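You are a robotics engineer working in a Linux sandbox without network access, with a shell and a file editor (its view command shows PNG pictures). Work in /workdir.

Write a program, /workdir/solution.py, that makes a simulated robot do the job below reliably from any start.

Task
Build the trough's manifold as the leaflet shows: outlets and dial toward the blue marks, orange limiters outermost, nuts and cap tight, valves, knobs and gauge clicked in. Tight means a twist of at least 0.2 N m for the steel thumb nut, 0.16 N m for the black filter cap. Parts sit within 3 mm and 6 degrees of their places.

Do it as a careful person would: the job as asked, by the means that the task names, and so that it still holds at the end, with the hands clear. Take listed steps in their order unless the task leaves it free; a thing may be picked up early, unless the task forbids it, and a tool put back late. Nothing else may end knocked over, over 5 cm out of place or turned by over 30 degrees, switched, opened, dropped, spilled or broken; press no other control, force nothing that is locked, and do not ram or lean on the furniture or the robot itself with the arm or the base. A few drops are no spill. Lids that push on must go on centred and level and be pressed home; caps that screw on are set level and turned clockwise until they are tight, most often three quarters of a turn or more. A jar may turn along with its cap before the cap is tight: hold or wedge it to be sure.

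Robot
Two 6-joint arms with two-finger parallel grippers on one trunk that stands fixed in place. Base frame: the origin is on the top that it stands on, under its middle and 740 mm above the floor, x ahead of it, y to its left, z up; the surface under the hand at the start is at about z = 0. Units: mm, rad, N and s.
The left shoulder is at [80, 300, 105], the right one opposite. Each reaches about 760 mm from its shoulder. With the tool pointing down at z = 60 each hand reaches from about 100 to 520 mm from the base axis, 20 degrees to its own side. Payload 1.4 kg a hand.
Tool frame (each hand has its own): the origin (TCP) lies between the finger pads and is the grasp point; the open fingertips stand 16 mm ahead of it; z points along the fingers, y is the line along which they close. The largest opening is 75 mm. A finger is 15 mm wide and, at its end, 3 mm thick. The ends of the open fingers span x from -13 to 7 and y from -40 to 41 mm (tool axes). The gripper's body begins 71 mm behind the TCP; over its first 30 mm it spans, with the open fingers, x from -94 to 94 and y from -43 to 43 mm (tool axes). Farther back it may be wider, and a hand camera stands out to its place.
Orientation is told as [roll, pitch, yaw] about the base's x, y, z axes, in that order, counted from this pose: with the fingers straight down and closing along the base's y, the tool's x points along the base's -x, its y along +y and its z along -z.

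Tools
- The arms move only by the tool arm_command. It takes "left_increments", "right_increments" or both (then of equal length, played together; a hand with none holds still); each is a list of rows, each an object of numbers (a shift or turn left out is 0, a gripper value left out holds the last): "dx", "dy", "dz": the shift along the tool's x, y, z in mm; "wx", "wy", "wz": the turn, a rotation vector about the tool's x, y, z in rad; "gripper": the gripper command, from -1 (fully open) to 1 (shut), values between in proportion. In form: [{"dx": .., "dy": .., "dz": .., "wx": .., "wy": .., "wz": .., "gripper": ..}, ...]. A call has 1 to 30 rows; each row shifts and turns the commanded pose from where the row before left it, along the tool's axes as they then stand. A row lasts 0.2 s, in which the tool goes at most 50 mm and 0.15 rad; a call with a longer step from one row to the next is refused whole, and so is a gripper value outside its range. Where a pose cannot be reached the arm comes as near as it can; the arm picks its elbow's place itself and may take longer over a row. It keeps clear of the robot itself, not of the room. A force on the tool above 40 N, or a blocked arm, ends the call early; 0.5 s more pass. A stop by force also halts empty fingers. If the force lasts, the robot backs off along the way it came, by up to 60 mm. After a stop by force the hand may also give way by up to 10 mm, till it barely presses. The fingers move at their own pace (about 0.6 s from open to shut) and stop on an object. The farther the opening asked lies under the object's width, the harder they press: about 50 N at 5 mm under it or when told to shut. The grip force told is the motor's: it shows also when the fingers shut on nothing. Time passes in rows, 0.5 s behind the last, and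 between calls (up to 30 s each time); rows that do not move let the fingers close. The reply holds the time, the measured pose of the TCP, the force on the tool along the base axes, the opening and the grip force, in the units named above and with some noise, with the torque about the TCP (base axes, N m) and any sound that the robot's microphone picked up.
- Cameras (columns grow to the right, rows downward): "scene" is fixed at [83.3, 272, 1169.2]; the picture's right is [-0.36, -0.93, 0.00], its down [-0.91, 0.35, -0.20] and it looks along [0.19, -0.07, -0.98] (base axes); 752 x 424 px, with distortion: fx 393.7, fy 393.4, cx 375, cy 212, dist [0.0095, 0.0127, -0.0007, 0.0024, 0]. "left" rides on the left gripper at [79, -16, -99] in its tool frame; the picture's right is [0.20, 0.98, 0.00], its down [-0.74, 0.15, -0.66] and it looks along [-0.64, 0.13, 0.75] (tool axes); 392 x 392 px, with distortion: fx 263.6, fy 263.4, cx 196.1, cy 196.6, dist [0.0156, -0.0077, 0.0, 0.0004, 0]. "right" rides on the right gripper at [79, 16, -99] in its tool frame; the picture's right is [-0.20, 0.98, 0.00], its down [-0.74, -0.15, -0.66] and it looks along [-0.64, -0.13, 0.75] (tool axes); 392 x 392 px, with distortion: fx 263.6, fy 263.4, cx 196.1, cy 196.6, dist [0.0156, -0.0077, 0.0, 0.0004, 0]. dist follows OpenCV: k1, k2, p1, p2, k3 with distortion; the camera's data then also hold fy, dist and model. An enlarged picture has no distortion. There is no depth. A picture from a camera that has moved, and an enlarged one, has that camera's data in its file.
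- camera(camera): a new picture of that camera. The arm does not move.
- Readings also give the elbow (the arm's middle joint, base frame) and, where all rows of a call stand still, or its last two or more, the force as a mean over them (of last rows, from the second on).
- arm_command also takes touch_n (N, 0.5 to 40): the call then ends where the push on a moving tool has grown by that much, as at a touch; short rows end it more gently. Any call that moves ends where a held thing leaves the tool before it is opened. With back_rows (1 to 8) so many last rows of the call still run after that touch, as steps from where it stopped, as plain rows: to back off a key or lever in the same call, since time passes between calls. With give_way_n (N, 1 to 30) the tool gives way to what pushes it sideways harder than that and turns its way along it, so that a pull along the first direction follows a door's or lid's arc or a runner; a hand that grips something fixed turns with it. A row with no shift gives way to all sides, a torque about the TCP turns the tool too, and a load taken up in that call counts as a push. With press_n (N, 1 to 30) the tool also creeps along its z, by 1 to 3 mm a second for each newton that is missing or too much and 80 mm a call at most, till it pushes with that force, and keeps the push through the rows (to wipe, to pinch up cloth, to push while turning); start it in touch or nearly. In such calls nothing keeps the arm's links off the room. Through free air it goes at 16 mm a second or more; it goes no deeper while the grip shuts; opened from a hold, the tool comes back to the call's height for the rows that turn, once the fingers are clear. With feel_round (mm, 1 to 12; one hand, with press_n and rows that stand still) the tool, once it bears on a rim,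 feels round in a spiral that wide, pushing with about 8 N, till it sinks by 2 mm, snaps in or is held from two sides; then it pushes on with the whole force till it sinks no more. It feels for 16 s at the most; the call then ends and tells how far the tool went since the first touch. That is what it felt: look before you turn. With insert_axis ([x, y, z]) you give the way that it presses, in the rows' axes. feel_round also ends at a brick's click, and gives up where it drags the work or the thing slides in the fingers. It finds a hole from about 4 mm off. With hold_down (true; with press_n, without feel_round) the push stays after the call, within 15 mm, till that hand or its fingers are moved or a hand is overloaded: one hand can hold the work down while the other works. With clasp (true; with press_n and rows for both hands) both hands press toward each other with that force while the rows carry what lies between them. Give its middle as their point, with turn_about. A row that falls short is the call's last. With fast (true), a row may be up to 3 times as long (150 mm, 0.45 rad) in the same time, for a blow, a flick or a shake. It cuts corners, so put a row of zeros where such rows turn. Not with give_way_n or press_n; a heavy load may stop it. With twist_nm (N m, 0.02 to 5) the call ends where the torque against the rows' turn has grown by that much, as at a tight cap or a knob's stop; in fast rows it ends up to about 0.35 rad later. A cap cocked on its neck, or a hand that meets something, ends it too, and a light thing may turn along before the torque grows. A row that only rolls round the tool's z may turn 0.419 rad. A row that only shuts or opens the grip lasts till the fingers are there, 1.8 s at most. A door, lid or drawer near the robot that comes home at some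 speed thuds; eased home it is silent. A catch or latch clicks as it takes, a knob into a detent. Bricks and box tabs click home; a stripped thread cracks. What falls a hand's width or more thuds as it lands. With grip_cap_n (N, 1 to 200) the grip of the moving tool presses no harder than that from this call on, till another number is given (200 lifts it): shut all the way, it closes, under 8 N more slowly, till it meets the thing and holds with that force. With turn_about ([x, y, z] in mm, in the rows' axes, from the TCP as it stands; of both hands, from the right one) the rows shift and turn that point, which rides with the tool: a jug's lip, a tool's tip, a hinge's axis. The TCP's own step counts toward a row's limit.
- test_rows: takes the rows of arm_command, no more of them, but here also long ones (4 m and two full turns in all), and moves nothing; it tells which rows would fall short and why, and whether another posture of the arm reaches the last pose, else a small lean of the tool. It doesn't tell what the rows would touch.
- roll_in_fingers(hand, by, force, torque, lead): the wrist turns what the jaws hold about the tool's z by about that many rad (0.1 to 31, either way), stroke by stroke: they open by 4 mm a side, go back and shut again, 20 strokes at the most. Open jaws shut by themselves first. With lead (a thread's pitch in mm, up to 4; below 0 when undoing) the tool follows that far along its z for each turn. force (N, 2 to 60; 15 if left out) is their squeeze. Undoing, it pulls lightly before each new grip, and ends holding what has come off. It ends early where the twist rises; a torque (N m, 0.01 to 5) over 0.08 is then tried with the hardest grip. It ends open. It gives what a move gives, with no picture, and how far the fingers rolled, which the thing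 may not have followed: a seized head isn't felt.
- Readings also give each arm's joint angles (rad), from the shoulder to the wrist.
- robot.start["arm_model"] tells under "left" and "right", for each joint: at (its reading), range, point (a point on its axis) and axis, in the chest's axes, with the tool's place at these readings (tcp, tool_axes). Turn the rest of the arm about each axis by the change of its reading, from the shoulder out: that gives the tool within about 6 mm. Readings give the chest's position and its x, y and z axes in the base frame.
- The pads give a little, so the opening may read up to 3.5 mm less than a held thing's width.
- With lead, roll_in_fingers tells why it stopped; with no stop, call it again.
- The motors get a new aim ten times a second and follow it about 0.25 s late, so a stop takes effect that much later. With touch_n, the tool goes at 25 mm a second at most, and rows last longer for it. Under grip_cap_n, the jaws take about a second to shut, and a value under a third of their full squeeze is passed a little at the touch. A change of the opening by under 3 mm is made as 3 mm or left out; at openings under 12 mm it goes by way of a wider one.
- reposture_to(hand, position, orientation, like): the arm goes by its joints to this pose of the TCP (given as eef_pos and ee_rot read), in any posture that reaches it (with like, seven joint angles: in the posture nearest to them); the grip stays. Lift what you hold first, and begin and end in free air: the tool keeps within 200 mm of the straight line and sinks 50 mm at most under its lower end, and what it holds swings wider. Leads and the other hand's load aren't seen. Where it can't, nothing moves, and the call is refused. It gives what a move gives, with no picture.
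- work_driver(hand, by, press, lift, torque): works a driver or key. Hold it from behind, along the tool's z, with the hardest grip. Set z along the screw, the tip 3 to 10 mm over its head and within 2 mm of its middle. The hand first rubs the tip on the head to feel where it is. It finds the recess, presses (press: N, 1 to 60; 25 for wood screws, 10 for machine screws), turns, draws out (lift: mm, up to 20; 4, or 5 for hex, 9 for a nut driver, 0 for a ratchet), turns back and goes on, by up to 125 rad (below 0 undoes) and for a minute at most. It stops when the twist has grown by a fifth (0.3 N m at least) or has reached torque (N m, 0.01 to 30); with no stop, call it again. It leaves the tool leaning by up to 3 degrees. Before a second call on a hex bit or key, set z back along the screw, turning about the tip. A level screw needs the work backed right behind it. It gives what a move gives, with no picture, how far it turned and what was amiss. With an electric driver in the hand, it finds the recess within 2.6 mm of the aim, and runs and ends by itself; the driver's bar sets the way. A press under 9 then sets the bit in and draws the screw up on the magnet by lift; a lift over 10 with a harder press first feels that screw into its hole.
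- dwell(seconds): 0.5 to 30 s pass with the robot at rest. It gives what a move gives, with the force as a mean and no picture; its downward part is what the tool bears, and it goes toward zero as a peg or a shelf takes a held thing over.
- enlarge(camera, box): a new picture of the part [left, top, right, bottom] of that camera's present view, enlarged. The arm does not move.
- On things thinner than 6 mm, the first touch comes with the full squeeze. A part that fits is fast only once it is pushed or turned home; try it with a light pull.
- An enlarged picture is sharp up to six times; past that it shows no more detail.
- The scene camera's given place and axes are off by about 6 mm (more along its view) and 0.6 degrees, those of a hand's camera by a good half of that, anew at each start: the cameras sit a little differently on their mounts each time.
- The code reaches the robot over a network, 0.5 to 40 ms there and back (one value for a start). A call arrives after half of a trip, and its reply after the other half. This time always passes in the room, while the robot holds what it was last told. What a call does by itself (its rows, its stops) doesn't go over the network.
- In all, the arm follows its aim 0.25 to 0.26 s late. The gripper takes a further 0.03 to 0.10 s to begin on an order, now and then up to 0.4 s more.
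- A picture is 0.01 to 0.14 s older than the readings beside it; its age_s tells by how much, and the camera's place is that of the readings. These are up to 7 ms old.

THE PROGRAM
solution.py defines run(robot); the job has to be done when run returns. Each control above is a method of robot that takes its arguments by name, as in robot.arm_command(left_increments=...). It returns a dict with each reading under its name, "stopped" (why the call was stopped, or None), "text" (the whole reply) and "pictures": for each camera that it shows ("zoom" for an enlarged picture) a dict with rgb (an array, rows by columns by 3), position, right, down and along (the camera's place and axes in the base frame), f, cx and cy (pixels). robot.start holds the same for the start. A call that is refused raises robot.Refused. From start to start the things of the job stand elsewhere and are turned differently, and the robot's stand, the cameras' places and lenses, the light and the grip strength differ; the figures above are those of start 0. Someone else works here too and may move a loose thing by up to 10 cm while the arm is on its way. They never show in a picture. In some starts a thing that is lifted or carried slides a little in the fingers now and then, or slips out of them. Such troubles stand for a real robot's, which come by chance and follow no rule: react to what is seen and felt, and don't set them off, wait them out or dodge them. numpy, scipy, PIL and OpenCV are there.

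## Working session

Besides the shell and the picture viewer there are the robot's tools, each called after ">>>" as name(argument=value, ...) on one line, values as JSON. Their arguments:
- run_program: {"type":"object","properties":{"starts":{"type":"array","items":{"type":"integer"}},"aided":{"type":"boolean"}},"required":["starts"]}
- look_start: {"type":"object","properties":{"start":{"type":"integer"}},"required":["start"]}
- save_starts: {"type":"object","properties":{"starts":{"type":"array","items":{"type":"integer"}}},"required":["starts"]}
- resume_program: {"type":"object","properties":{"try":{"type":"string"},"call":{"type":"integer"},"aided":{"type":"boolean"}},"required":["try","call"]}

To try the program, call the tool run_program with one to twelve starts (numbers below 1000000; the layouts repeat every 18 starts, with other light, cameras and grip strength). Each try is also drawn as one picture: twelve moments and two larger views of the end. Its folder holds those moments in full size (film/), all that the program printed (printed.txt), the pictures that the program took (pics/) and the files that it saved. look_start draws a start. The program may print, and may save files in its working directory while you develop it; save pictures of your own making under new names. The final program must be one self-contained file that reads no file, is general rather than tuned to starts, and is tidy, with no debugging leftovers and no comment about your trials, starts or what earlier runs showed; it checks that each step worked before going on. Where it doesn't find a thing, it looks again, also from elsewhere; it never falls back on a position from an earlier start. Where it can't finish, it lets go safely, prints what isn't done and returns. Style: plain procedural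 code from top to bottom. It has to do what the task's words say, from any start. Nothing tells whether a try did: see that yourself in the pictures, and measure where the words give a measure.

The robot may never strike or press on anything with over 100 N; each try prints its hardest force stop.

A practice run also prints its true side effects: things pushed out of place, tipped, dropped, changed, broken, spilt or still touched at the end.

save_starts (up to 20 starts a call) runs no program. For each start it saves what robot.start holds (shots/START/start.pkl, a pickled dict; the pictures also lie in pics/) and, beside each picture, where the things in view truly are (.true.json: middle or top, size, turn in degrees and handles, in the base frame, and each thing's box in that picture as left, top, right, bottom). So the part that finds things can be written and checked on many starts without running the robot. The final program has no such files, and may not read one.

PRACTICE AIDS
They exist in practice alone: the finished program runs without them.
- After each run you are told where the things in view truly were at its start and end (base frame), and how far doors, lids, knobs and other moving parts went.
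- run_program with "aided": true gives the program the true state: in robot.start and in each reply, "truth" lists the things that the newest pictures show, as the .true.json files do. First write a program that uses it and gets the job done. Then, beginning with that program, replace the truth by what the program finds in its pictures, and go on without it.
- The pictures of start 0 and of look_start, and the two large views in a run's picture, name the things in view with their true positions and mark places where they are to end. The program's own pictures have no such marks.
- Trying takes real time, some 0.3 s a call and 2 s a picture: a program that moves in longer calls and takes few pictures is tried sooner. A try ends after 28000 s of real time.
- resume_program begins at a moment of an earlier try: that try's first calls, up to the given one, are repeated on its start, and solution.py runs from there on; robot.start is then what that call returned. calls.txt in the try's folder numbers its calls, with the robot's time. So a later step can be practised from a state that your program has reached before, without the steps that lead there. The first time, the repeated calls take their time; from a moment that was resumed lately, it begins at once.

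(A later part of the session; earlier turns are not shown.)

```bash
cd /workdir; cat src/p7_plan.py src/p8_handle.py
```

```text
# ---------------------------------------------------------------- choosing grips

# For each kind: its width in the fingers, the squeeze, and how far up it the fingertips end from above.
GRIPS = {"limiter": (15.7, 25, 9), "knob": (35, 50, 4), "cap": (37, 24, 13), "filter": (19, 20, 26),
         "valve": (24, 50, 13), "nut": (25, 45, 19.5), "gauge": (40, 50, 34), "pipe": (24.6, 50, 31)}
# How far up its axis the fingers cross a part that lies, and how far past the axis their tips go.
CROSSING = {"limiter": (12, 4), "knob": (10, 4), "cap": (18, 5.5), "filter": (28, 5.5),
            "valve": (19, 5.5), "nut": (27.5, 5.5), "gauge": (42, 5.5)}
HOVER = 42


def grip(point, lean, depth, width, cost, frame=np.eye(3)):
    """The tool's pose in a part's axes, its fingertips by depth past a point; lean 0 comes from above."""
    R = frame @ rot(1, -np.radians(lean)) @ DOWN
    return Record(p=point + R[:, 2] * (depth - 16), R=R, width=width, cost=cost)


def flipped(grips):
    """The grips, and the same with the camera on the other side."""
    return grips + [Record(**dict(vars(g), R=g.R @ rot(2, np.pi))) for g in grips]


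def grips_for(part):
    """The grips that suit the way in which a part rests."""
    kind, (width, _, tips), tall = part.kind, GRIPS[part.kind], SIZES[part.kind][0]
    if kind == "pipe":
        return [grip(np.array([0, OUTLET_Y[0], tips + abs(lean) / 7]), lean, 0, width,
                     0.9 * np.sin(yaw) ** 2 + abs(lean) / 60, rot(2, yaw))
                for yaw in np.radians(np.arange(0, 360, 15)) for lean in (0, -12, -24, 12, 24)]
    if is_upright(part.R):
        return [grip((tips + 5 + 5.5 * np.sin(np.radians(abs(lean)))) * Z, lean, 5, width, abs(lean) / 25)
                for lean in (0, -10, -20, -30, -38, -45, 10, 20, 30, 38, 45, 52)]
    crossing, depth = CROSSING[kind]
    if is_upright(-part.R):
        width = 15 if kind == "nut" else width
        return flipped([grip((tall - crossing) * Z, lean, depth, width, 0) for lean in range(115, 156, 5)])
    grips = [grip(crossing * Z, lean, depth, width, 0) for lean in range(35, 130, 5)]
    if kind == "gauge":
        grips += [grip(crossing * Z, lean, depth, width, 0.1, rot(0, spin))
                  for lean in range(45, 136, 15) for spin in (-0.9, -0.45, 0.45, 0.9)]
    else:
        grips += [grip(tall / 2 * Z, lean, 4.5, tall, 0.6, rot(0, np.pi / 2)) for lean in range(38, 143, 13)]
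    return flipped(grips)


def is_upright(R):
    return R[2, 2] > 0.8


def has_fallen_over(part):
    """Whether a part has to be set on the bench another way up before it can be used."""
    return is_upright(-part.R) or RESTING[part.kind][0][0] == 0 and not is_upright(part.R)


def spun(p, R, step=10):
    """A pose, turned about its own z in steps, with no cost for any of them."""
    turns = R @ rot(2, np.radians(np.arange(0, 360, step)))
    return Record(p=np.tile(p, (len(turns), 1)), R=turns, cost=np.zeros(len(turns)))


def only(p, R):
    return Record(p=p[None], R=R[None], cost=np.zeros(1))


def same_poses(part):
    """The poses that can't be told from the part's own."""
    if part.kind in ("pipe", "gauge"):
        return only(part.p, part.R)
    if abs(part.R[2, 2]) > 0.8:
        return spun(part.p, part.R)
    spins = np.array([0, -0.18, 0.18, -0.36, 0.36])
    return Record(p=np.tile(part.p, (5, 1)), R=part.R @ rot(2, spins), cost=1.5 * abs(spins))


def merits(arm, part, poses, grips, play):
    """For each pose of a part and each grip: how well the arm can come down to it, from above 0 to 3.

    After setbacks chance has a say in it, so that other grips get their turn.
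    """
    merit = np.zeros((len(poses.p), len(grips)))
    for width in {g.width for g in grips}:
        some = [i for i, g in enumerate(grips) if g.width == width]
        p = poses.p[:, None] + apply(poses.R[:, None], [grips[i].p for i in some])
        R = poses.R[:, None] @ np.array([grips[i].R for i in some])
        q = solve(arm, p, R)
        margin = joint_margin(arm, q)
        good = margin > 0.025
        if good.any():
            q = np.linspace(q[good], over(arm, q[good], HOVER), 3)
            gap = clearance(arm, q, width + play, skip=[part]).min(0)
            room = clearance(arm, q[0] - SHOULDER_JOINT * 0.02, width + play + 8, skip=[part])
            value = 1 + np.minimum(margin[good] / 0.25, 1) + np.clip(np.minimum(room / 9, gap / 2.5), 0, 1)
            merit[np.ix_(np.arange(len(p)), some)] += np.bincount(np.flatnonzero(good), value * (gap > 0.8),
                                                                  good.size).reshape(good.shape)
    costs = poses.cost[:, None] + [g.cost for g in grips]
    costs = costs + world.unrest * (world.random.random(merit.shape) + world.random.random() - 0.5)
    return np.where(merit > 0, np.maximum(merit - costs, 0.01), 0)


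def best_move(arm, part, starts, goals, grips):
    """The best way for an arm to take a part from one of the starts to one of the goals, or None."""
    taking = merits(arm, part, starts, grips, 16)
    usable = np.flatnonzero(taking.any(0))
    if not len(usable):
        return None
    taking, grips = taking[:, usable], [grips[i] for i in usable]
    setting = merits(arm, part, goals, grips, 8)
    if is_upright(goals.R[0]) and not is_upright(starts.R[0]):
        setting *= [abs(g.R[2, 1]) < 0.01 for g in grips]
    merit = np.minimum(taking.max(0), setting.max(0)) * (0.7 + 0.05 * (taking.max(0) + setting.max(0)))
    if not merit.any():
        return None
    g = merit.argmax()
    i, j = taking[:, g].argmax(), setting[:, g].argmax()
    return Record(arm=arm, part=part, grip=grips[g], merit=merit[g],
                  start=(starts.p[i], starts.R[i]), goal=(goals.p[j], goals.R[j]))


def best_of(moves):
    return max(filter(None, moves), key=lambda move: move.merit, default=None)


def direct_move(part, goals):
    return best_of(best_move(arm, part, same_poses(part), goals, grips_for(part)) for arm in world.arms)


def free_spots(part):
    """Points of the bench with room for a part, the roomiest first."""
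    points = GRID[::8, ::8].reshape(-1, 3)
    points = points[on_bench(points) & (points[:, 0] > 130)]
    room = np.minimum(block_gaps(points + 5 * Z, obstacles([part])), room_gaps(points + 99 * Z))
    room = np.minimum(room, 70) - 0.12 * abs(np.min([length(points - arm.base) for arm in world.arms], 0) - 310)
    spots = []
    for i in np.argsort(-room):
        if room[i] > 22 and all(length(points[i] - spot) > 55 for spot in spots):
            spots.append(points[i])
    return spots


def relay_move(part, goals, enough):
    """A move to a free spot on the bench from which the part can then be taken on, or None."""
    if not any(merits(arm, part, same_poses(part), grips_for(part), 16).any() for arm in world.arms):
        return None
    best, ways = None, RESTING[part.kind]
    tilt, height = ways[1] if is_upright(-part.R) and ways[0][0] == 0 else ways[0]
    for spot in free_spots(part)[:40]:
        for p, R in resting_poses(part.kind, spot, tilt, height)[::2]:
            staged = Record(**dict(vars(part), p=p, R=R))
            world.parts[:] = [staged if other is part else other for other in world.parts]
            onward = Record(merit=3) if has_fallen_over(staged) else direct_move(staged, goals)
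            world.parts[:] = [part if other is staged else other for other in world.parts]
            if onward and (best is None or onward.merit > best.merit):
                move = direct_move(part, same_poses(staged))
                if move:
                    move.merit = min(move.merit, onward.merit)
                    best = best_of([best, move])
        if best and best.merit > enough:
            break
    return best


# ---------------------------------------------------------------- taking parts

def levelled(R):
    """A lying part's axes, turned about its z so that its x points down."""
    return R @ rot(2, heading(-R[2]))


def note_rest(part, p, R):
    """Keeps where a part rests on the bench."""
    if part.kind == "pipe":
        R = rot(2, heading(R[:, 0]))
    elif abs(R[2, 2]) > 0.95 and part.kind != "gauge":
        R = np.eye(3) if R[2, 2] > 0 else DOWN
    elif abs(R[2, 2]) < 0.8:
        R = levelled(R)
    part.p, part.R, part.seat, part.trusted = p, R, None, False


def close_up_of(arm, kind, p, R, spare):
    if kind == "pipe":
        return close_up(arm, p + R @ [0, OUTLET_Y[0], 40], 110)
    return close_up(arm, middle_of(kind, p, R), length(SIZES[kind]) / 2 + spare)


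def seen_at(arm, kind, p, R, within=8, covers=(), height_doubt=1.5):
    """The fit of a part in a close-up of the pose at which it is expected."""
    view = close_up_of(arm, kind, p, R, 6 + within)
    tilt = 0.012 if abs(R[2, 2]) > 0.95 else 0.04
    fit = find_shape(view, SHAPES[kind], [(p, R)], within, [6, 6, height_doubt, tilt, tilt, 0.1], covers)
    trace("  see", kind, fit.p - p, round(fit.share, 2), round(fit.colour, 2), round(fit.count))
    return fit


def lose(part, last):
    """Notes that a part is somewhere near the place where it last was."""
    part.p, part.last = None, last * [1, 1, 0]


def photograph(point):
    """Takes new photos of the bench round a point."""
    world.photos = []
    for arm in world.arms:
        sweep(arm, bench_cells(point, 300), 4, world.pipe)


def search(part):
    """Looks for a part that is not where it was, first near that place, then all over. Tells whether it is found."""
    if part.kind == "pipe":
        photograph(part.last)
        find_pipe()
        return True
    near, far = sorted(world.arms, key=lambda arm: length(arm.base - part.last))
    for arm, radius, count in [(near, 40, 2), (far, 40, 1), (near, 200, 4), (far, 200, 3),
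                               (near, 2000, 12), (far, 2000, 12)]:
        world.sightings = []
        sweep(arm, bench_cells(part.last, radius), count, part)
        for sighting in sorted(world.sightings, key=lambda s: -s.weight):
            p, R = sighted_pose(sighting)
            if sighting.kind == part.kind and not is_known(middle_of(part.kind, p, R)):
                trace("  found", part.kind, p, sighting.tilt, [(s.tilt, round(s.weight)) for s in world.sightings])
                note_rest(part, p, R)
                return True
    return False


def gripped(pose, grip):
    """The tool's pose for a grip on a part at a pose."""
    return pose[0] + pose[1] @ grip.p, pose[1] @ grip.R


def come_near(arm, p, R, opening=None):
    """Takes the hand to a little way before a pose, from where its camera sees what lies there."""
    backs = np.array([p - back * R[:, 2] + lift * Z for back, lift in ((42, 4), (30, 16), (15, 30))])
    q, gap = room_for(arm, backs, R, max(arm.width, opening or 0), load_balls(arm))
    q = q[(gap > 3) & (joint_margin(arm, q) > 0.01)]
    travel(arm, q[0] if len(q) else over(arm, solve(arm, p, R), HOVER), opening)
    rest(0.5)


def come_down(arm, p, R):
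    poise(arm, p, R, 8, 2)
    sink(arm, p[2])
    trace("  down", (arm.p - p) @ R)


def shut_on(arm, part, width):
    """Shuts the fingers and checks that they have met something of that width."""
    set_opening(arm, 0, GRIPS[part.kind][1])
    trace("  gripped", part.kind, arm.width, arm.squeeze)
    if abs(arm.width + 1.5 - width) > 4:
        raise Trouble("the fingers missed the %s" % part.kind)


def take(move):
    """Looks at a part from near by, grips it and lifts it."""
    arm, part, grip = move.arm, move.part, move.grip
    trace(part.kind, arm.name, round(move.merit, 1), part.p, round(tilt_of(part.R)), round(tilt_of(move.goal[1])), round(tilt_of(-move.start[1] @ move.grip.R)), round(tilt_of(-move.goal[1] @ move.grip.R)), world.reply["t"])
    come_near(arm, *gripped(move.start, grip), grip.width + 16)
    fit = seen_at(arm, part.kind, part.p, part.R)
    if not is_clear(fit):
        lose(part, part.p)
        raise Trouble("the %s is not where it had been" % part.kind)
    before = part.R
    note_rest(part, fit.p, fit.R)
    start = part.p, part.R @ before.T @ move.start[1]
    come_down(arm, *gripped(start, grip))
    lose(part, part.p)
    shut_on(arm, part, grip.width)
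    arm.held = Record(part=part, p=(start[0] - arm.p) @ arm.R, R=arm.R.T @ start[1], width=arm.width, origin=start)
    rise(arm, HOVER)
    rest(0.5)
    measure_held(arm)


def held_pose(arm):
    return arm.p + arm.R @ arm.held.p, arm.R @ arm.held.R


def hand_pose(arm, p, R):
    """The tool's pose that puts the held part at a pose."""
    R = R @ arm.held.R.T
    return p - R @ arm.held.p, R


def is_empty(arm):
    return arm.width < 0.5 * arm.held.width


def measure_held(arm):
    """Sees how the part sits in the fingers, in which it may have slid or turned."""
    held, kind = arm.held, arm.held.part.kind
    if is_empty(arm):
        raise Trouble("the %s slipped out of the fingers" % kind)
    view = close_up_of(arm, kind, *held_pose(arm), 12)
    view.p, view.R = (view.p - view.tool_p) @ view.tool_R, view.tool_R.T @ view.R
    view.tool_p, view.tool_R = np.zeros(3), np.eye(3)
    spread = [3, 3, 3, 0.03, 0.06, 0.03]
    fit = find_shape(view, SHAPES[kind], [(held.p, held.R)], 6, spread)
    if fit.share < 0.7:
        turns = rot(1, np.arange(-0.6, 0.61, 0.15))
        slid = find_shape(view, SHAPES[kind], [(12 * Z + T @ (held.p - 12 * Z), T @ held.R) for T in turns], 14, spread)
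        fit = slid if slid.share > fit.share + 0.08 else fit
    trace("  held", fit.p - held.p, (turn_vector(fit.R @ held.R.T) * 1000).round(), round(fit.share, 2), round(fit.count), arm.width)
    if fit.share < 0.45:
        raise Trouble("the %s sits badly in the fingers" % kind)
    held.p, held.R = fit.p, fit.R


# ---------------------------------------------------------------- setting parts down

def let_go(arm, spare=11):
    """Opens the fingers a little and goes up."""
    if arm.held:
        part = arm.held.part
        part.p, part.R = held_pose(arm)
    if arm.squeeze > 4:
        set_opening(arm, min(arm.width + spare, 75))
    arm.held = None
    rise(arm, HOVER)
    rest(0.5)


def lay_down(arm, p, R):
    """Sets the held part on the bench, where it may roll and so has to be looked for anew."""
    part = arm.held.part
    travel(arm, over(arm, solve(arm, *hand_pose(arm, p, R)), HOVER))
    rest(0.5)
    measure_held(arm)
    hand_p, hand_R = hand_pose(arm, p, R)
    poise(arm, hand_p, hand_R, 8, 5)
    sink(arm, hand_p[2] - 1.5, tries=2)
    let_go(arm, 15)
    lose(part, part.p)


def fetch(parts, goals):
    """Gets one of these parts into a hand that can take it to one of the goals. Returns that move."""
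    for _ in range(5):
        found = [part for part in parts if part.p is not None or search(part)]
        move = best_of(direct_move(part, goals) for part in found if not has_fallen_over(part))
        relay = None
        if move is None or move.merit < 1.5:
            relay = best_of(relay_move(part, goals, 2.0) for part in ([move.part] if move else found))
        if relay and (move is None or relay.merit > move.merit + 0.3):
            take(relay)
            lay_down(relay.arm, *relay.goal)
        elif move:
            take(move)
            return move
        else:
            break
    raise Trouble("no %s can be taken to its place" % parts[0].kind)


# ---------------------------------------------------------------- setting parts in

# For each kind: how far past the rim of its site the hand takes it, and the depth that shows it to be in.
DEPTHS = {"pipe": (24, 18), "nut": (10, 7.5), "filter": (18, 12), "cap": (4.5, 3.8),
          "limiter": (6, 4.3), "valve": (6, 4.3), "knob": (8, 5.5), "gauge": (6, 4.3)}


def assembly(with_board=False):
    """All that has been set on the board and can be seen, as (shape, p, R)."""
    built = [(SHAPES[part.kind], part.p, part.R) for part in world.parts if part.placed and part.kind != "limiter"]
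    return built + [(SHAPES["board"], world.board.p, world.board.R)] * with_board


def site_at(y, z):
    """A point on the line through the studs, with the shape of the things round it."""
    point, R = on_board(0, y, z), world.board.R
    things = assembly(with_board=y in LUG_Y or not world.pipe.placed)
    form = joined([(form, (p - point) @ R, R.T @ axes) for form, p, axes in things], 200)
    return Record(form=form, p=point, R=R, expected=point, doubt=5, radius=52, feet=np.zeros((1, 3)))


def measure_site(arm, site, cover):
    """Corrects a site's pose by a close-up, to agree with where this hand is taken to be. Tells whether it is known."""
    view = close_up(arm, site.p, site.radius)
    spread = [site.doubt, site.doubt, min(site.doubt, 2), 0.005, 0.005, 0.007]
    fit = find_shape(view, site.form, [(site.expected, world.board.R)], 2 * site.doubt, spread, [cover])
    trace("  site", fit.p - site.p, (turn_vector(fit.R @ site.R.T) * 1000).round(), round(fit.share, 2), round(fit.count))
    if fit.share > 0.45 and fit.count > 26:
        site.p, site.R = fit.p, fit.R
        if site.doubt > 1:
            site.expected, site.doubt = fit.p, 1
    return site.doubt == 1


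def find_site(arm, site, cover):
    if not measure_site(arm, site, cover):
        world.board.in_doubt = True
        raise Trouble("the board is not where it had been")


def depths_in(arm, site):
    """How far each foot of the held part has gone below a site."""
    p, R = held_pose(arm)
    return (site.p - p + site.feet @ (site.R - R).T)[:, 2]


def rock(arm):
    """Turns the held pipe to and fro about the upright, so that a lug that bears on its stud slips over it."""
    turns = rot(2, 0.09 * np.sin(np.arange(1, 25) * np.pi / 6) * np.linspace(0.6, 1, 24))
    glide(arm, solve(arm, arm.p, turns @ arm.R), push=0.7 * WEIGHTS["pipe"])


def stir(arm):
    """Slides the held part round on a rim under a light push, so that it drops in."""
    angles = np.arange(1, 25) * np.pi / 4
    way = apply(rot(2, angles), X) * 5 * np.sin(angles / 6)[:, None]
    glide(arm, solve(arm, arm.p + way, arm.R), push=2.5)


def lower_in(arm, site, depth):
    """Lowers the held part by depth into a site, as far as it goes lightly. Returns the depth reached."""
    entry = min(depth, 6)
    sink(arm, arm.p[2] + depths_in(arm, site).mean() - entry, tries=2)
    trace("  entry", depths_in(arm, site))
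    if depths_in(arm, site).min() > 3 and depth > entry + 1:
        glide(arm, line_to(arm, arm.p + (depths_in(arm, site).mean() - depth) * Z, step=4), push=1, stride=5)
        trace("  depth", depths_in(arm, site))
    return depths_in(arm, site).min()


def set_in(arm, site, R):
    """Lowers the held part into a site, and tries anew where it stays on the rim."""
    kind = arm.held.part.kind
    depth, needed = DEPTHS[kind]
    come_near(arm, *hand_pose(arm, site.p, R))
    for offset in (0, 0, 2 * X, -2 * X, 2 * Y, -2 * Y):
        for within in (4, 1):
            measure_held(arm)
            find_site(arm, site, (SHAPES[kind], *held_pose(arm)))
            poise(arm, *hand_pose(arm, site.p + offset, site.R @ world.board.R.T @ R), 7, within)
        if lower_in(arm, site, depth) > needed:
            return
        trace("  stir")
        rock(arm) if kind == "pipe" else stir(arm)
        if lower_in(arm, site, depth) > needed:
            return
        rise(arm, 14 + depths_in(arm, site).max())
        needed -= 0.3
    raise Trouble("the %s does not go in" % kind)
```

```bash
cd /workdir; cat src/p9_job.py dev/dbg.py dev/mk.sh dev/h.py dev/dry.py
```

```text
# ---------------------------------------------------------------- setting parts on their sites

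# For each kind, from the board's top: the rim that its foot passes, where the foot then rests, and where it ends.
HEIGHTS = {"pipe": (24, 0, 0), "nut": (24, 11.5, 4.3), "filter": (53, 26, 26), "cap": (53, 48.7, 44),
           "limiter": (54, 26, 26), "valve": (54, 46, 45), "knob": (82, 73, 72), "gauge": (54, 46, 45)}


def stand(part, y, height):
    """Notes that a part stands upright on the line through the studs."""
    yaw = heading(part.R[:, 0]) if part.kind == "gauge" else heading(world.board.R[:, 0])
    part.seat, part.p, part.R = (y, height), on_board(0, y, height), rot(2, yaw)


def seen_standing(arm, part, site):
    """Tells whether a part shows on its measured site, and notes its height and its turn there."""
    (y, height), (_, loose, home) = part.seat, HEIGHTS[part.kind]
    fit = seen_at(arm, part.kind, site.p, part.R, 5, [(site.form, site.p, site.R)], 3)
    ray = unit(fit.p - camera_pose(arm, arm.read)[0])
    off = fit.p - site.p
    off -= ray * (off[:2] @ ray[:2]) / (ray[:2] @ ray[:2] + 0.05)
    trace("  stands", off, round(height + off[2], 1), round(tilt_of(fit.R), 1), round(np.degrees(heading(fit.R[:, 0] @ site.R)), 1))
    if fit.share < 0.5 or fit.colour < 0.15 or length(off[:2]) > 2.5 or not home - 4 < height + off[2] < loose + 4:
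        return False
    part.R = world.board.R @ site.R.T @ fit.R
    stand(part, y, height + off[2])
    site.p = site.p + off[2] * Z
    return True


def check_standing(part, arm=None, highest=np.inf):
    """Makes sure that a part stands on its site, by a look from where the hand is and by others if need be."""
    for from_way in [None] * (arm is not None) + [Z, unit(Z - 0.6 * X)]:
        arm = arm if from_way is None else look_at(part.p, 150, from_way)
        site = site_at(*part.seat)
        if measure_site(arm, site, (SHAPES[part.kind], part.p, part.R)) and seen_standing(arm, part, site):
            if part.seat[1] < highest:
                return
    if part.seat[1] < highest:
        world.board.in_doubt = site.doubt > 1
        lose(part, part.p)
    raise Trouble("the %s does not sit in its place" % part.kind)


def set_on(step):
    """Brings a part to its site and lets go of it there."""
    rim, loose, _ = HEIGHTS[step.kind]
    goals = spun(on_board(0, step.y, rim - DEPTHS[step.kind][0]), world.board.R)
    move = fetch(loose_parts(step.kind, step.colour), goals)
    set_in(move.arm, site_at(step.y, rim), move.goal[1])
    let_go(move.arm)
    step.part, step.arm = move.part, move.arm
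    stand(step.part, step.y, loose)


def set_pipe_on(step):
    """Sets the pipe over both studs, its outlets toward the blue marks."""
    pipe = world.pipe
    move = fetch([pipe], only(world.board.p, world.board.R))
    site = site_at(0, HEIGHTS["pipe"][0])
    site.radius, site.feet = 150, np.outer(LUG_Y, Y)
    set_in(move.arm, site, world.board.R)
    let_go(move.arm)
    stand(pipe, 0, 0)
    for y in LUG_Y:
        arm, site = look_at(on_board(0, y, 10), 170, unit(Z - 0.7 * X)), site_at(y, 0)
        site.radius = 80
        find_site(arm, site, (SHAPES["pipe"], pipe.p, pipe.R))
        form = joined([(SHAPES["pipe"], -y * Y, np.eye(3))])
        fit = find_shape(close_up(arm, site.p, 80), form, [(site.p, site.R)], 8, [4, 4, 2, 0.01, 0.01, 0.02])
        trace("  lug", fit.p - site.p, round(fit.share, 2), round(fit.count))
        if fit.share < 0.45 or length(fit.p - site.p) > 5.5:
            raise Trouble("the pipe does not lie over both studs")
    step.part = pipe


# ---------------------------------------------------------------- screwing and pressing

YAW_STEP = 0.13
# For each threaded kind: its pitch, the turn in rad that is more than enough, and the twist in N m that it needs.
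THREADS = {"nut": (1.0, 70, 0.2), "cap": (1.5, 35, 0.16)}


def grip_point(part, foot):
    return foot + (GRIPS[part.kind][2] + 16) * Z


def turning_runs(part, foot, width):
    """The runs of yaws through which an open hand can turn clockwise round a standing part."""
    runs, p = [], grip_point(part, foot)
    for arm in world.arms:
        yaws = heading(p - arm.base) + np.arange(2, -2.01, -YAW_STEP)
        q, gap = room_for(arm, p, rot(2, yaws) @ DOWN, width + 11, skip=[part])
        margin = joint_margin(arm, q)
        ends = np.flatnonzero(np.diff(np.r_[False, (gap > 1.5) & (margin > 0.04), False]))
        ease = np.minimum(gap / 9, 1) + np.minimum(margin / 0.3, 1) - length(p - arm.base) / 500
        ease += world.unrest * world.random.random(len(yaws))
        runs += [Record(arm=arm, yaws=yaws[a:b], ease=ease[a:b]) for a, b in ends.reshape(-1, 2)]
    if not runs:
        raise Trouble("no hand can reach the %s from above" % part.kind)
    return runs


def come_over(arm, part, yaw, width):
    """Brings the open hand over a standing part and sees its site. Returns the point at which to grip it.

    A part that does not show from there is looked for once; if it is nowhere else, the grip will tell.
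    """
    come_near(arm, grip_point(part, part.p), rot(2, yaw) @ DOWN, width + 11)
    site = site_at(*part.seat)
    find_site(arm, site, (SHAPES[part.kind], part.p, part.R))
    if not seen_standing(arm, part, site) and not part.trusted:
        part.trusted = True
        check_standing(part)
        return come_over(arm, part, yaw, width)
    return grip_point(part, site.p)


def twist_of(arm):
    """The twist against a clockwise turn in N m, as told and as the lag of the roll joint shows it."""
    return np.array([world.reply[arm.name + "_ft_torque"][2], (arm.aim - arm.read)[5] * STIFFNESS[5] / 1000])


def turn_stroke(arm, part, p, yaws, lowest):
    """Turns the open hand back, grips and turns clockwise. Returns how often the twist was felt to be enough.

    The grip point p follows the part: down its thread, and sideways to where it has drawn the hand.
    """
    (width, _, _), (pitch, _, needed) = GRIPS[part.kind], THREADS[part.kind]
    path = solve(arm, p, rot(2, yaws) @ DOWN)
    glide(arm, np.vstack([path[path[:, 5] < arm.q[5]][::-1], path[:2]]))
    if length(arm.p - p) > 2.5:
        settle(arm, path[1])
        glide(arm, path[2:3])
    idle, felt, places = twist_of(arm), 0, [p.copy()]
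    trace("   idle", arm.p - p)
    shut_on(arm, part, width)
    for piece in np.array_split(yaws[3:], len(yaws) // 8 + 1):
        p[2] = max(p[2] - pitch * len(piece) * YAW_STEP / (2 * np.pi), lowest)
        try:
            glide(arm, solve(arm, p, rot(2, piece) @ DOWN), push=2)
        except Trouble:
            felt += (twist_of(arm) - idle)[0] > 1.1 * needed
            break
        trace("   twist", (twist_of(arm) - idle) * 100, idle * 100, arm.p - p)
        places.append(arm.p)
        felt += (twist_of(arm) - idle).min() > 1.1 * needed
        if felt == 2:
            break
    set_opening(arm, width + 11)
    p[:2] += 0.5 * (np.mean(places, 0) - p)[:2]
    return felt


def screw_tight(part):
    """Turns a nut or the cap down until it sits on its seat and the twist is enough."""
    width, home, enough = GRIPS[part.kind][0], HEIGHTS[part.kind][2], THREADS[part.kind][1]
    runs = turning_runs(part, on_board(0, part.seat[0], home), width)
    run = max(runs, key=lambda run: len(run.yaws) + run.ease.mean() + 9 * world.unrest * world.random.random())
    arm, yaws = run.arm, run.yaws
    trace("screw", part.kind, arm.name, len(yaws))
    if len(yaws) < 7:
        raise Trouble("there is no room to turn the %s" % part.kind)
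    p = come_over(arm, part, yaws[len(yaws) // 2], width)
    lowest, felt = p[2] - part.seat[1] + home, 0
    come_down(arm, p, rot(2, yaws[len(yaws) // 2]) @ DOWN)
    for _ in range(int(enough / YAW_STEP / (len(yaws) - 3))):
        felt += turn_stroke(arm, part, p, yaws, lowest)
        if felt >= 2:
            break
    let_go(arm)
    stand(part, part.seat[0], home + p[2] - lowest)
    if felt < 2:
        raise Trouble("the %s is not tight" % part.kind)
    check_standing(part, arm, home + 2.7)


def press_home(arm, part):
    """Presses the gripped part down until it clicks, tries it with a light pull and lets go."""
    q, world.heard = arm.q.copy(), ""
    for force in (8, 14, 20, 25, 30, 34):
        push_down(arm, q, force)
        clicked = "snap" in world.heard or "click" in world.heard
        if clicked:
            break
    push_down(arm, q, 0)
    q, height = arm.q.copy(), arm.p[2]
    push_down(arm, q, -3)
    fast = arm.p[2] - height < 3.5
    trace("  pressed", force, clicked, round(arm.p[2] - height, 1))
    push_down(arm, q, 0)
    let_go(arm)
    if not (clicked or fast):
        raise Trouble("the %s did not click in" % part.kind)
    check_standing(part, arm)


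def click_in(part):
    """Grips a valve or knob from above and presses it home."""
    width = GRIPS[part.kind][0]
    run = max(turning_runs(part, part.p, width), key=lambda run: run.ease.max())
    yaw = run.yaws[run.ease.argmax()]
    come_down(run.arm, come_over(run.arm, part, yaw, width), rot(2, yaw) @ DOWN)
    shut_on(run.arm, part, width)
    press_home(run.arm, part)


# ---------------------------------------------------------------- the gauge

def find_dial(gauge):
    """Looks at one face of the standing gauge, and makes its x point out of the white dial."""
    head = gauge.p + 42 * Z
    arm = look_at(head, 170, unit(0.8 * Z - gauge.R[:, 0] * np.sign(gauge.R[0, 0] + 1e-9)))
    site = site_at(*gauge.seat)
    find_site(arm, site, (SHAPES["gauge"], gauge.p, gauge.R))
    if not seen_standing(arm, gauge, site):
        check_standing(gauge)
        raise Trouble("the gauge was not seen")
    view = close_up(arm, site.p + 42 * Z, 30)
    side = unit(view.p - head) @ gauge.R[:, 0]
    face = apply(rot(0, np.arange(12) * np.pi / 6), [10.8 * np.sign(side), 0, 9])
    pixels = project(view, site.p + 42 * Z + face @ gauge.R.T)
    white = sample(colours_of(arm, view.rgb)["white"], pixels[None]).mean()
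    trace("  dial", round(side, 2), round(white, 2))
    if abs(side) < 0.3:
        raise Trouble("the gauge's face was not seen")
    if (white > 0.4) != (side > 0):
        gauge.R = gauge.R @ rot(2, np.pi)


def dial_miss(gauge):
    """The turn that would bring the dial toward the blue marks."""
    return wrap(heading(-world.board.R[:, 0]) - heading(gauge.R[:, 0]))


def gauge_grips(gauge):
    """The ways to grip the standing gauge across its faces or its rim, and how far each can turn it."""
    grips = []
    for width, quarter in ((21.4, 1), (40, 0)):
        for run in turning_runs(gauge, gauge.p, 40):
            for yaw in heading(gauge.R[:, 0]) + np.arange(quarter - 6, 7, 2) * np.pi / 2:
                if run.yaws[-1] <= yaw <= run.yaws[0]:
                    for miss in dial_miss(gauge) + np.array([-2, 0, 2]) * np.pi:
                        by = np.clip(yaw + miss, run.yaws[-1], run.yaws[0]) - yaw
                        cost = 9 * abs(miss - by) + 0.1 * abs(by) + width / 100 - 0.1 * run.ease.mean()
                        grips.append(Record(arm=run.arm, yaw=yaw, width=width, by=by, cost=cost))
    if not grips:
        raise Trouble("no hand can turn the gauge")
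    return grips


def aim_gauge(gauge):
    """Turns the gauge in its socket until the dial faces the marks, then presses it home."""
    find_dial(gauge)
    for _ in range(6):
        grip = min(gauge_grips(gauge), key=lambda grip: grip.cost)
        arm, before = grip.arm, dial_miss(gauge)
        p = come_over(arm, gauge, grip.yaw, grip.width)
        trace("gauge", arm.name, round(grip.yaw, 2), grip.width, round(grip.by, 2), round(before, 3), round(dial_miss(gauge), 3))
        come_down(arm, p, rot(2, grip.yaw - wrap(dial_miss(gauge) - before)) @ DOWN)
        shut_on(arm, gauge, grip.width)
        yaws = grip.yaw + np.linspace(0, grip.by, int(abs(grip.by) / YAW_STEP) + 2)
        glide(arm, solve(arm, p, rot(2, yaws[1:]) @ DOWN))
        gauge.R = rot(2, grip.by + wrap(dial_miss(gauge) - before)) @ gauge.R
        if abs(dial_miss(gauge)) < 0.02:
            press_home(arm, gauge)
            break
        let_go(arm)
    else:
        raise Trouble("the gauge does not turn")
    find_dial(gauge)
    if abs(dial_miss(gauge)) > 0.08:
        raise Trouble("the dial does not face the marks")


# ---------------------------------------------------------------- the job

def leaflet_steps():
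    order = [("pipe", "brass", 0)] + [("nut", "grey", y) for y in LUG_Y]
    order += [("filter", "grey", FILTER_Y), ("cap", "black", FILTER_Y)]
    order += [("limiter", colour, y) for colour, y in zip(("orange", "green", "green", "orange"), OUTLET_Y)]
    order += [("valve", "grey", y) for y in OUTLET_Y] + [("knob", "blue", y) for y in OUTLET_Y]
    order += [("gauge", "black", GAUGE_Y)]
    return [Record(kind=kind, colour=colour, y=y, part=None) for kind, colour, y in order]


def do_step(step):
    """Sets a part on its site, unless it stands there already, and fastens it."""
    if step.part is not None and step.part.p is None and not search(step.part):
        stand(step.part, step.y, HEIGHTS[step.kind][1])
    if step.part is None or step.part.seat is None:
        step.part = None
        set_pipe_on(step) if step.kind == "pipe" else set_on(step)
    if step.kind in THREADS:
        screw_tight(step.part)
    elif step.kind in ("valve", "knob"):
        click_in(step.part)
    elif step.kind == "gauge":
        aim_gauge(step.part)
    elif step.kind != "pipe":
        check_standing(step.part, None if world.unrest else step.arm)
    stand(step.part, step.y, HEIGHTS[step.kind][2])
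    step.part.placed = True


def find_board_again():
    """Finds the board with all that stands on it after it has been moved."""
    before = world.board
    photograph(before.p)
    find_board()
    measure_board()
    for part in world.parts:
        if part.p is not None and part.seat and length(part.p - before.p - before.R @ np.r_[0, part.seat]) < 1:
            part.p, part.R = on_board(0, *part.seat), world.board.R @ before.R.T @ part.R


def free_hands():
    """Leaves both hands empty and in free air; what is still held goes back to where it was taken."""
    rest(1.5)
    for arm in world.arms:
        if arm.held and is_empty(arm):
            lose(arm.held.part, arm.p)
            arm.held = None
        if clearance(arm, arm.q, arm.width, load_balls(arm)) < 15:
            rise(arm, HOVER) if arm.held else let_go(arm)
        if arm.held:
            lay_down(arm, *arm.held.origin)


def persist(action, *arguments):
    """Does something, and begins it anew from a safe state where it goes wrong."""
    for attempt in range(10):
        world.unrest = min(0.25 * attempt, 1)
        try:
            if attempt:
                free_hands()
                if world.board is not None and world.board.in_doubt:
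                    find_board_again()
            return action(*arguments)
        except Trouble as trouble:
            print("Setback:", trouble)
    raise Trouble("too many setbacks")


def stand_clear():
    free_hands()
    for arm in world.arms:
        park(arm)


def run(robot):
    set_up(robot)
    steps = leaflet_steps()
    try:
        persist(survey)
        while steps:
            persist(do_step, steps[0])
            steps.pop(0)
        print("The manifold is built.")
    except Trouble:
        print("Not done:", ", ".join("%s %s" % (step.colour, step.kind) for step in steps))
    try:
        persist(stand_clear)
    except Trouble:
        print("The hands could not be drawn back.")


# ================= development only
import pickle, time, os, glob, traceback
np.set_printoptions(precision=1, suppress=True, linewidth=200)
LOG, MOVES = [], []
_out = open('trace.txt', 'w', buffering=1)
_print = print
def trace(*a): _print(*a, file=_out)
def print(*a): _print(*a); trace('!!', *a, '@', world.reply['t'], 'pic', len(LOG))
_view_of = view_of
def view_of(arm, picture):
    v = _view_of(arm, picture)
    pic = dict(picture); pic['rgb'] = cv2.imencode('.jpg', picture['rgb'], [cv2.IMWRITE_JPEG_QUALITY, 97, cv2.IMWRITE_JPEG_SAMPLING_FACTOR, cv2.IMWRITE_JPEG_SAMPLING_FACTOR_444])[1]
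    LOG.append(dict(arm=arm.name, pic=pic, width=arm.width, errors=arm.errors.copy(), wood=arm.wood.copy(), t=world.reply['t'], tag=getattr(world, 'tag', None),
                    held=arm.held and (arm.held.part.kind, arm.held.p, arm.held.R)))
    v.index = len(LOG) - 1
    return v
_close_up = close_up
def close_up(*a, **k):
    v = _close_up(*a, **k); LOG[-1]['range'] = v.range
    return v
_find_shape = find_shape
def find_shape(view, form, poses, within, spread, covers=(), tries=3):
    fit = _find_shape(view, form, poses, within, spread, covers, tries)
    LOG[view.index].setdefault('fits', []).append(dict(form=form, poses=poses if len(poses) < 12 else poses[:1], within=within, spread=spread, covers=covers, fit=fit, cam=(view.p, view.R, view.tool_p, view.tool_R)))
    if world.pipe is not None: _out.write('#%d' % view.index)
    return fit
_take_readings = take_readings
def take_readings(reply):
    _take_readings(reply)
    MOVES.append(dict({k: v for k, v in reply.items() if k != 'pictures'}, aims=[a.aim for a in world.arms], reads=[a.read for a in world.arms], tag=getattr(world, 'tag', None)))
    for l in reply['text'].split('\n'):
        if l.startswith('heard'): trace('   ', l)
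def frozen():
    return {k: v for k, v in vars(world).items() if k not in ('robot', 'photos', 'heard')}
def save():
    pickle.dump(dict(world=frozen(), log=LOG, moves=MOVES), open('log.pkl', 'wb'))
def _key(r): return np.r_[r['t'], r['left_eef_pos'], r['right_eef_pos']]
def checkpoint(name):
    rest(0.5)
    run = os.path.basename(os.getcwd())
    trace('=== CHECKPOINT', name, 't', world.reply['t'], 'cpu', round(time.process_time()))
    pickle.dump((_key(world.reply), pickle.dumps(frozen())), open(f'/workdir/ck/{run}_{name}.pkl', 'wb'))
def begin(robot):
    """True if resumed"""
    if robot.start.get('t', 0) < 1:
        set_up(robot); return False
    found = [(pickle.load(open(f, 'rb')), f) for f in sorted(glob.glob('/workdir/ck/*_%s_*.pkl' % os.path.basename(os.getcwd()).split('_')[1]))[::-1]]
    (key, data), f = min(found, key=lambda x: length(x[0][0] - _key(robot.start)))
    _print('resumed', f, length(key - _key(robot.start)).round(1))
    assert length(key - _key(robot.start)) < 3
    vars(world).update(pickle.loads(data)); world.robot = robot; world.photos = []; world.heard = ''
    take_readings(robot.start)
    return True
LIMIT = 99
def run(robot):
    try:
        if not begin(robot):
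            world.steps = leaflet_steps(); persist(survey)
        done = 0
        while world.steps and done < LIMIT:
            checkpoint('%02d%s' % (18 - len(world.steps), world.steps[0].kind))
            persist(do_step, world.steps[0]); world.steps.pop(0); done += 1
        checkpoint('%02dend' % (18 - len(world.steps)))
        print('BUILT' if not world.steps else 'LIMIT')
    except Trouble:
        print('NOT DONE', len(world.steps), world.steps[0].kind)
    except Exception:
        print(traceback.format_exc()[-700:])
    finally:
        save()
    try: persist(stand_clear)
    except Trouble: print('not clear')
#!/bin/bash
cd /workdir; cat src/p*.py dev/dbg.py "$@" > solution.py
"""offline harness"""
import pickle,sys,glob,json,time
sys.path.insert(0,'/workdir/dev')
for _f in sorted(glob.glob('/workdir/src/p*.py')): exec(compile(open(_f).read(),_f,'exec'))
from mont import mont
trace=print
np.set_printoptions(precision=2,suppress=True,linewidth=220)
TRUTH=pickle.load(open('/workdir/dev/truth18.pkl','rb'))
def boot(s):
    d=pickle.load(open(f'/workdir/shots/{s%18}/start.pkl','rb'))
    set_up(Record(start=d)); return world.arms
def armof(n): return world.arms[n=='right']
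def overlay(view,items,scale=1):
    im=cv2.resize(view.rgb[:,:,::-1].copy(),None,fx=scale,fy=scale,interpolation=cv2.INTER_CUBIC)
    for item in items:
        pts,px,n=outline(view,*item)
        if len(px)==0: continue
        pl,cl=edges_near(view,px,n,2);met=((abs(pl)<1.4)&(cl>0)).any(1)
        for u,ok in zip(px,met):
            cv2.circle(im,tuple(np.rint(((u+.5)*scale-.5)*16).astype(int)),16,(0,255,0) if ok else (0,0,255),-1,cv2.LINE_AA,4)
    return im

PAL=dict(blue=(255,0,0),green=(0,255,0),orange=(0,80,255),brass=(0,220,255),white=(255,255,255),black=(160,0,160))
def classmap(view):
    m=colours_of(view.arm,cv2.GaussianBlur(view.rgb,(0,0),0.8));im=np.zeros(view.rgb.shape,np.float32)+m['grey'][...,None]*110
    for k,c in PAL.items(): im=im*(1-m[k][...,None])+m[k][...,None]*c
    return im.astype(np.uint8)
def load(run):
    d=pickle.load(open(f'/workdir/runs/{run}/log.pkl','rb'))
    vars(world).clear();vars(world).update(d['world']);world.log=d['log'];world.moves=d['moves'];world.photos=[];return d['log']
def loadck(name):
    vars(world).clear();vars(world).update(pickle.loads(pickle.load(open(f'/workdir/ck/{name}.pkl','rb'))[1]));world.photos=[]
def fitview(i,k=-1,scale=1):
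    v=getview(i);f=world.log[i]['fits'][k];v.p,v.R,v.tool_p,v.tool_R=f['cam'];return v,f
def fitimg(i,k=-1):
    if 'fits' not in world.log[i]: return getview(i).rgb[:,:,::-1].copy()
    v,f=fitview(i,k);return overlay(v,[(f['form'],f['fit'].p,f['fit'].R,f['covers'])])
def sheet(idx,cols=4,w=None,out='/tmp/a.png'): mont([fitimg(i) for i in idx],out,cols,w,[str(i%len(world.log)) for i in idx])
def getview(i,keep=False):
    e=world.log[i];arm=armof(e['arm']);arm.width=e['width'];arm.wood=e['wood']
    if not keep and len(e['errors'])==23: set_errors(arm,e['errors'].copy())
    v=view_of(arm,dict(e['pic'],rgb=cv2.imdecode(e['pic']['rgb'],1)));v.index=i;v.tag=e['tag'];v.range=e.get('range',220 if v.f>270 else 300);return v

KN={'mesh filter':'filter','flow limiter':'limiter','thumb nut':'nut','filter cap':'cap','valve head':'valve','valve knob':'knob','gauge':'gauge'}
def truth_of(s): return [(k,np.array(t['centre']),t) for t in TRUTH[s%18] for n,k in KN.items() if n in t['name']]

def upgrade():
    for arm in world.arms:
        if not hasattr(arm,'told'):
            arm.told=Record(base=arm.base.copy(),tilt=np.eye(3)); arm.first=solve(arm.told,arm.base+[338,-6*arm.side,119],DOWN)
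            set_errors(arm,ERROR_MEAN); locate(arm)
def topmap(title='',marks=()):
    s=0.55; im=np.full((int(900*s),int(1700*s),3),255,np.uint8)
    P=lambda v:(int((950-v[1])*s),int((750-v[0])*s))
    for b in obstacles():
        c=(170,170,170) if b[5]<20 else (100,100,100)
        cv2.line(im,P(b[:2]),P(b[2:4]),c,max(int(2*b[4]*s),1)) 
    g=GRID[::2,::2].reshape(-1,3); g=g[room_gaps(g+20*Z)<0]
    for v in g: cv2.circle(im,P(v),1,(200,200,255),-1)
    for p in world.parts:
        if p.p is not None and not p.placed and p.kind!='pipe':
            c=dict(PAL,grey=(0,0,0))[p.colour]; cv2.line(im,P(p.p),P(p.p+p.R[:,2]*SIZES[p.kind][0]),c,int(2*SIZES[p.kind][1]*s)); cv2.putText(im,p.kind[:3],P(p.p+[0,-20,0]),0,0.35,(0,0,200))
    for v in marks: cv2.circle(im,P(v),3,(0,0,255),-1)
    cv2.putText(im,title,(5,15),0,0.5,(0,0,0)); return im
"""dry run of the whole job on a survey state with perfect senses"""
exec(open('/workdir/dev/h.py').read())
OUT=[]
def trace(*a):
    if a[0] in SIZES and len(a)>7: OUT.append(f'{a[0][:3]}:{a[1][0]}{a[2]}/{a[6]}>{a[7]}')
    if a[0]=='screw': OUT.append(f'sc{a[2][0]}{a[3]}')
    if a[0]=="gauge" and len(a)<8: OUT.append(f'g{a[1][0]}{a[4]}')
_print=print
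def print(*a): OUT.append('!!'+' '.join(map(str,a)))
MINGAP=[]
def send(arm,aims,stride=45,opening=None):
    arm.aim=np.array(aims[-1]); arm.read=arm.aim.copy(); locate(arm)
    if opening is not None: arm.width=opening
def rest(s): pass
def set_opening(arm,o,squeeze=200): arm.width=o;arm.squeeze=0
def shut_on(arm,part,width): arm.width=width;arm.squeeze=30
def seen_at(arm,kind,p,R,*a,**k): return Record(p=p,R=R,share=1,colour=1,count=99)
def measure_held(arm): pass
def measure_site(arm,site,cover): site.doubt=1; return True
def poise(arm,p,R,h,w):
    q=solve(arm,p,R)
    if joint_margin(arm,q)<-0.01: raise Trouble('poise out of reach')
    send(arm,[motor_angles(arm,q-SHOULDER_JOINT*h/reach_of(arm,q))])
def lower_in(arm,site,depth):
    send(arm,[motor_angles(arm,solve(arm,arm.p+(depths_in(arm,site).mean()-depth)*Z,arm.R))]); return depth
def sink(arm,h,tries=3):
    send(arm,[motor_angles(arm,arm.q+SHOULDER_JOINT*(arm.p[2]-h)/reach_of(arm,arm.q))])
def turn_stroke(arm,part,p,yaws,lowest): p[2]=lowest; return 2
def press_home(arm,part): let_go(arm); check_standing(part,arm)
def find_dial(g): look_at(g.p + 42 * Z, 170, unit(0.8 * Z - g.R[:, 0] * np.sign(g.R[0, 0] + 1e-9)))
def find_shape(view,form,poses,*a,**k): return Record(p=poses[0][0],R=poses[0][1],share=1,colour=1,count=99)
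def close_up(*a): return None
_lay=lay_down
def lay_down(arm,p,R):
    part=arm.held.part; _lay(arm,p,R); note_rest(part,p,R); OUT.append('+')
def search(part):
    note_rest(part,*part.was); return True
_lose=lose
def lose(part,last):
    if part.p is not None: part.was=part.p,part.R
    _lose(part,last)
def prepare(name):
    loadck(name)
    if not hasattr(world.arms[0],'told'):
        upgrade(); old=[p for p in world.parts if p.kind!='pipe']; allS=world.sightings
        for n in list(range(4,len(allS),16))+[len(allS)]:
            world.sightings=allS[:n]; calibrate(22)
        gather_parts(); A=[];B=[]
        for o in old:
            n=min([p for p in world.parts if p.kind==o.kind],key=lambda p:length(p.p-o.p)); A.append(o.p[:2]);B.append(n.p[:2])
        A,B=np.array(A),np.array(B)
        x=least_squares(lambda x:(A@rot(2,x[2])[:2,:2].T+x[:2]-B).ravel(),np.zeros(3),loss='soft_l1').x
        for t in (world.board,world.bench,world.pipe): t.p=rot(2,x[2])@t.p+[*x[:2],0]; t.R=rot(2,x[2])@t.R
        world.parts.append(world.pipe)
if __name__=='__main__':
  for name in sys.argv[1:]:
    prepare(name); OUT.clear(); t0=time.time()
    for step in leaflet_steps():
        try: persist(do_step,step)
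        except Trouble:
            OUT.append('FAILED '+step.kind); break
    _print(name,round(time.time()-t0),__import__('re').sub(r'(!![^!]*)\1+',r'\1(rep) ',' '.join(OUT))[:900],flush=True)
```

```bash
cd /workdir; cp -r src /tmp/src_ctx7a; for r in runs/033_start*; do echo -n "$r "; grep CHECKPOINT $r/trace.txt | tail -1; done; cat /tmp/t3.py | head -30; grep -rn "test_rows" dev/*.py | head -3
```

```text
runs/033_start18 === CHECKPOINT 12valve t 1273.6 cpu 161
runs/033_start19 === CHECKPOINT 18end t 1930.0 cpu 247
runs/033_start23 === CHECKPOINT 08limiter t 1360.8 cpu 206
runs/033_start24 === CHECKPOINT 18end t 2015.0 cpu 306
runs/033_start28 === CHECKPOINT 02nut t 687.9 cpu 178
runs/033_start29 === CHECKPOINT 18end t 1861.5 cpu 271
runs/033_start30 === CHECKPOINT 04cap t 1418.1 cpu 523
runs/033_start32 === CHECKPOINT 17gauge t 1784.8 cpu 252
runs/033_start34 === CHECKPOINT 02nut t 723.9 cpu 182
runs/033_start35 === CHECKPOINT 01nut t 314.0 cpu 152
runs/033_start43 === CHECKPOINT 18end t 1952.7 cpu 224
runs/033_start56 === CHECKPOINT 12valve t 1595.8 cpu 229
import sys; __name__='x'; exec(open('/workdir/dev/dry.py').read())
_travel=travel
def parts_of(arm,q,width,load,skip=()):
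    middles, radii = arm_balls(arm, q, width, load)
    rg=room_gaps(middles)-radii; bg=block_gaps(middles, obstacles(skip)) - radii
    coarse = np.r_[1, 15, 23, 25, 39, 47:len(radii)]
    hand = coarse[:-10]
    own = length(middles[..., hand, None, :] - middles[..., None, -5:, :]) - radii[hand, None] - radii[-5:] - 8
    om, orr = (balls[len(FINGER_BALLS) * 2 - 1:] for balls in arm_balls(arm.other, PARKED, 75))
    other = length(middles[..., coarse, None, :] - om) - radii[coarse, None] - orr - 25
    return f'room {rg[:-3].min():.0f}@{rg[:-3].argmin()} blk {bg[:-3].min():.0f}@{bg[:-3].argmin()} {middles[bg[:-3].argmin()].round()} own {own.min():.0f} other {other.min():.0f} marg {joint_margin(arm,q):.2f}'
def travel(arm,goal,opening=None):
    try: _travel(arm,goal,opening)
    except Trouble:
        w,l=max(arm.width,opening or 0),load_balls(arm)
        _print(arm.name,'from',arm.q,arm.p.round(),parts_of(arm,arm.q,w,l)); _print('   to',goal,tool_pose(arm,goal)[0].round(),parts_of(arm,goal,w,l)); raise
if len(sys.argv)>1:
  for s in sys.argv[1:]:
    prepare(f'032_start{s}_00end'); _print('==',s)
    for step in leaflet_steps()[:17]:
        try: persist(do_step,step)
        except Trouble: break
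dev/e6.py:16:            try: r = robot.test_rows(**{arm.name + '_increments': rows})
```

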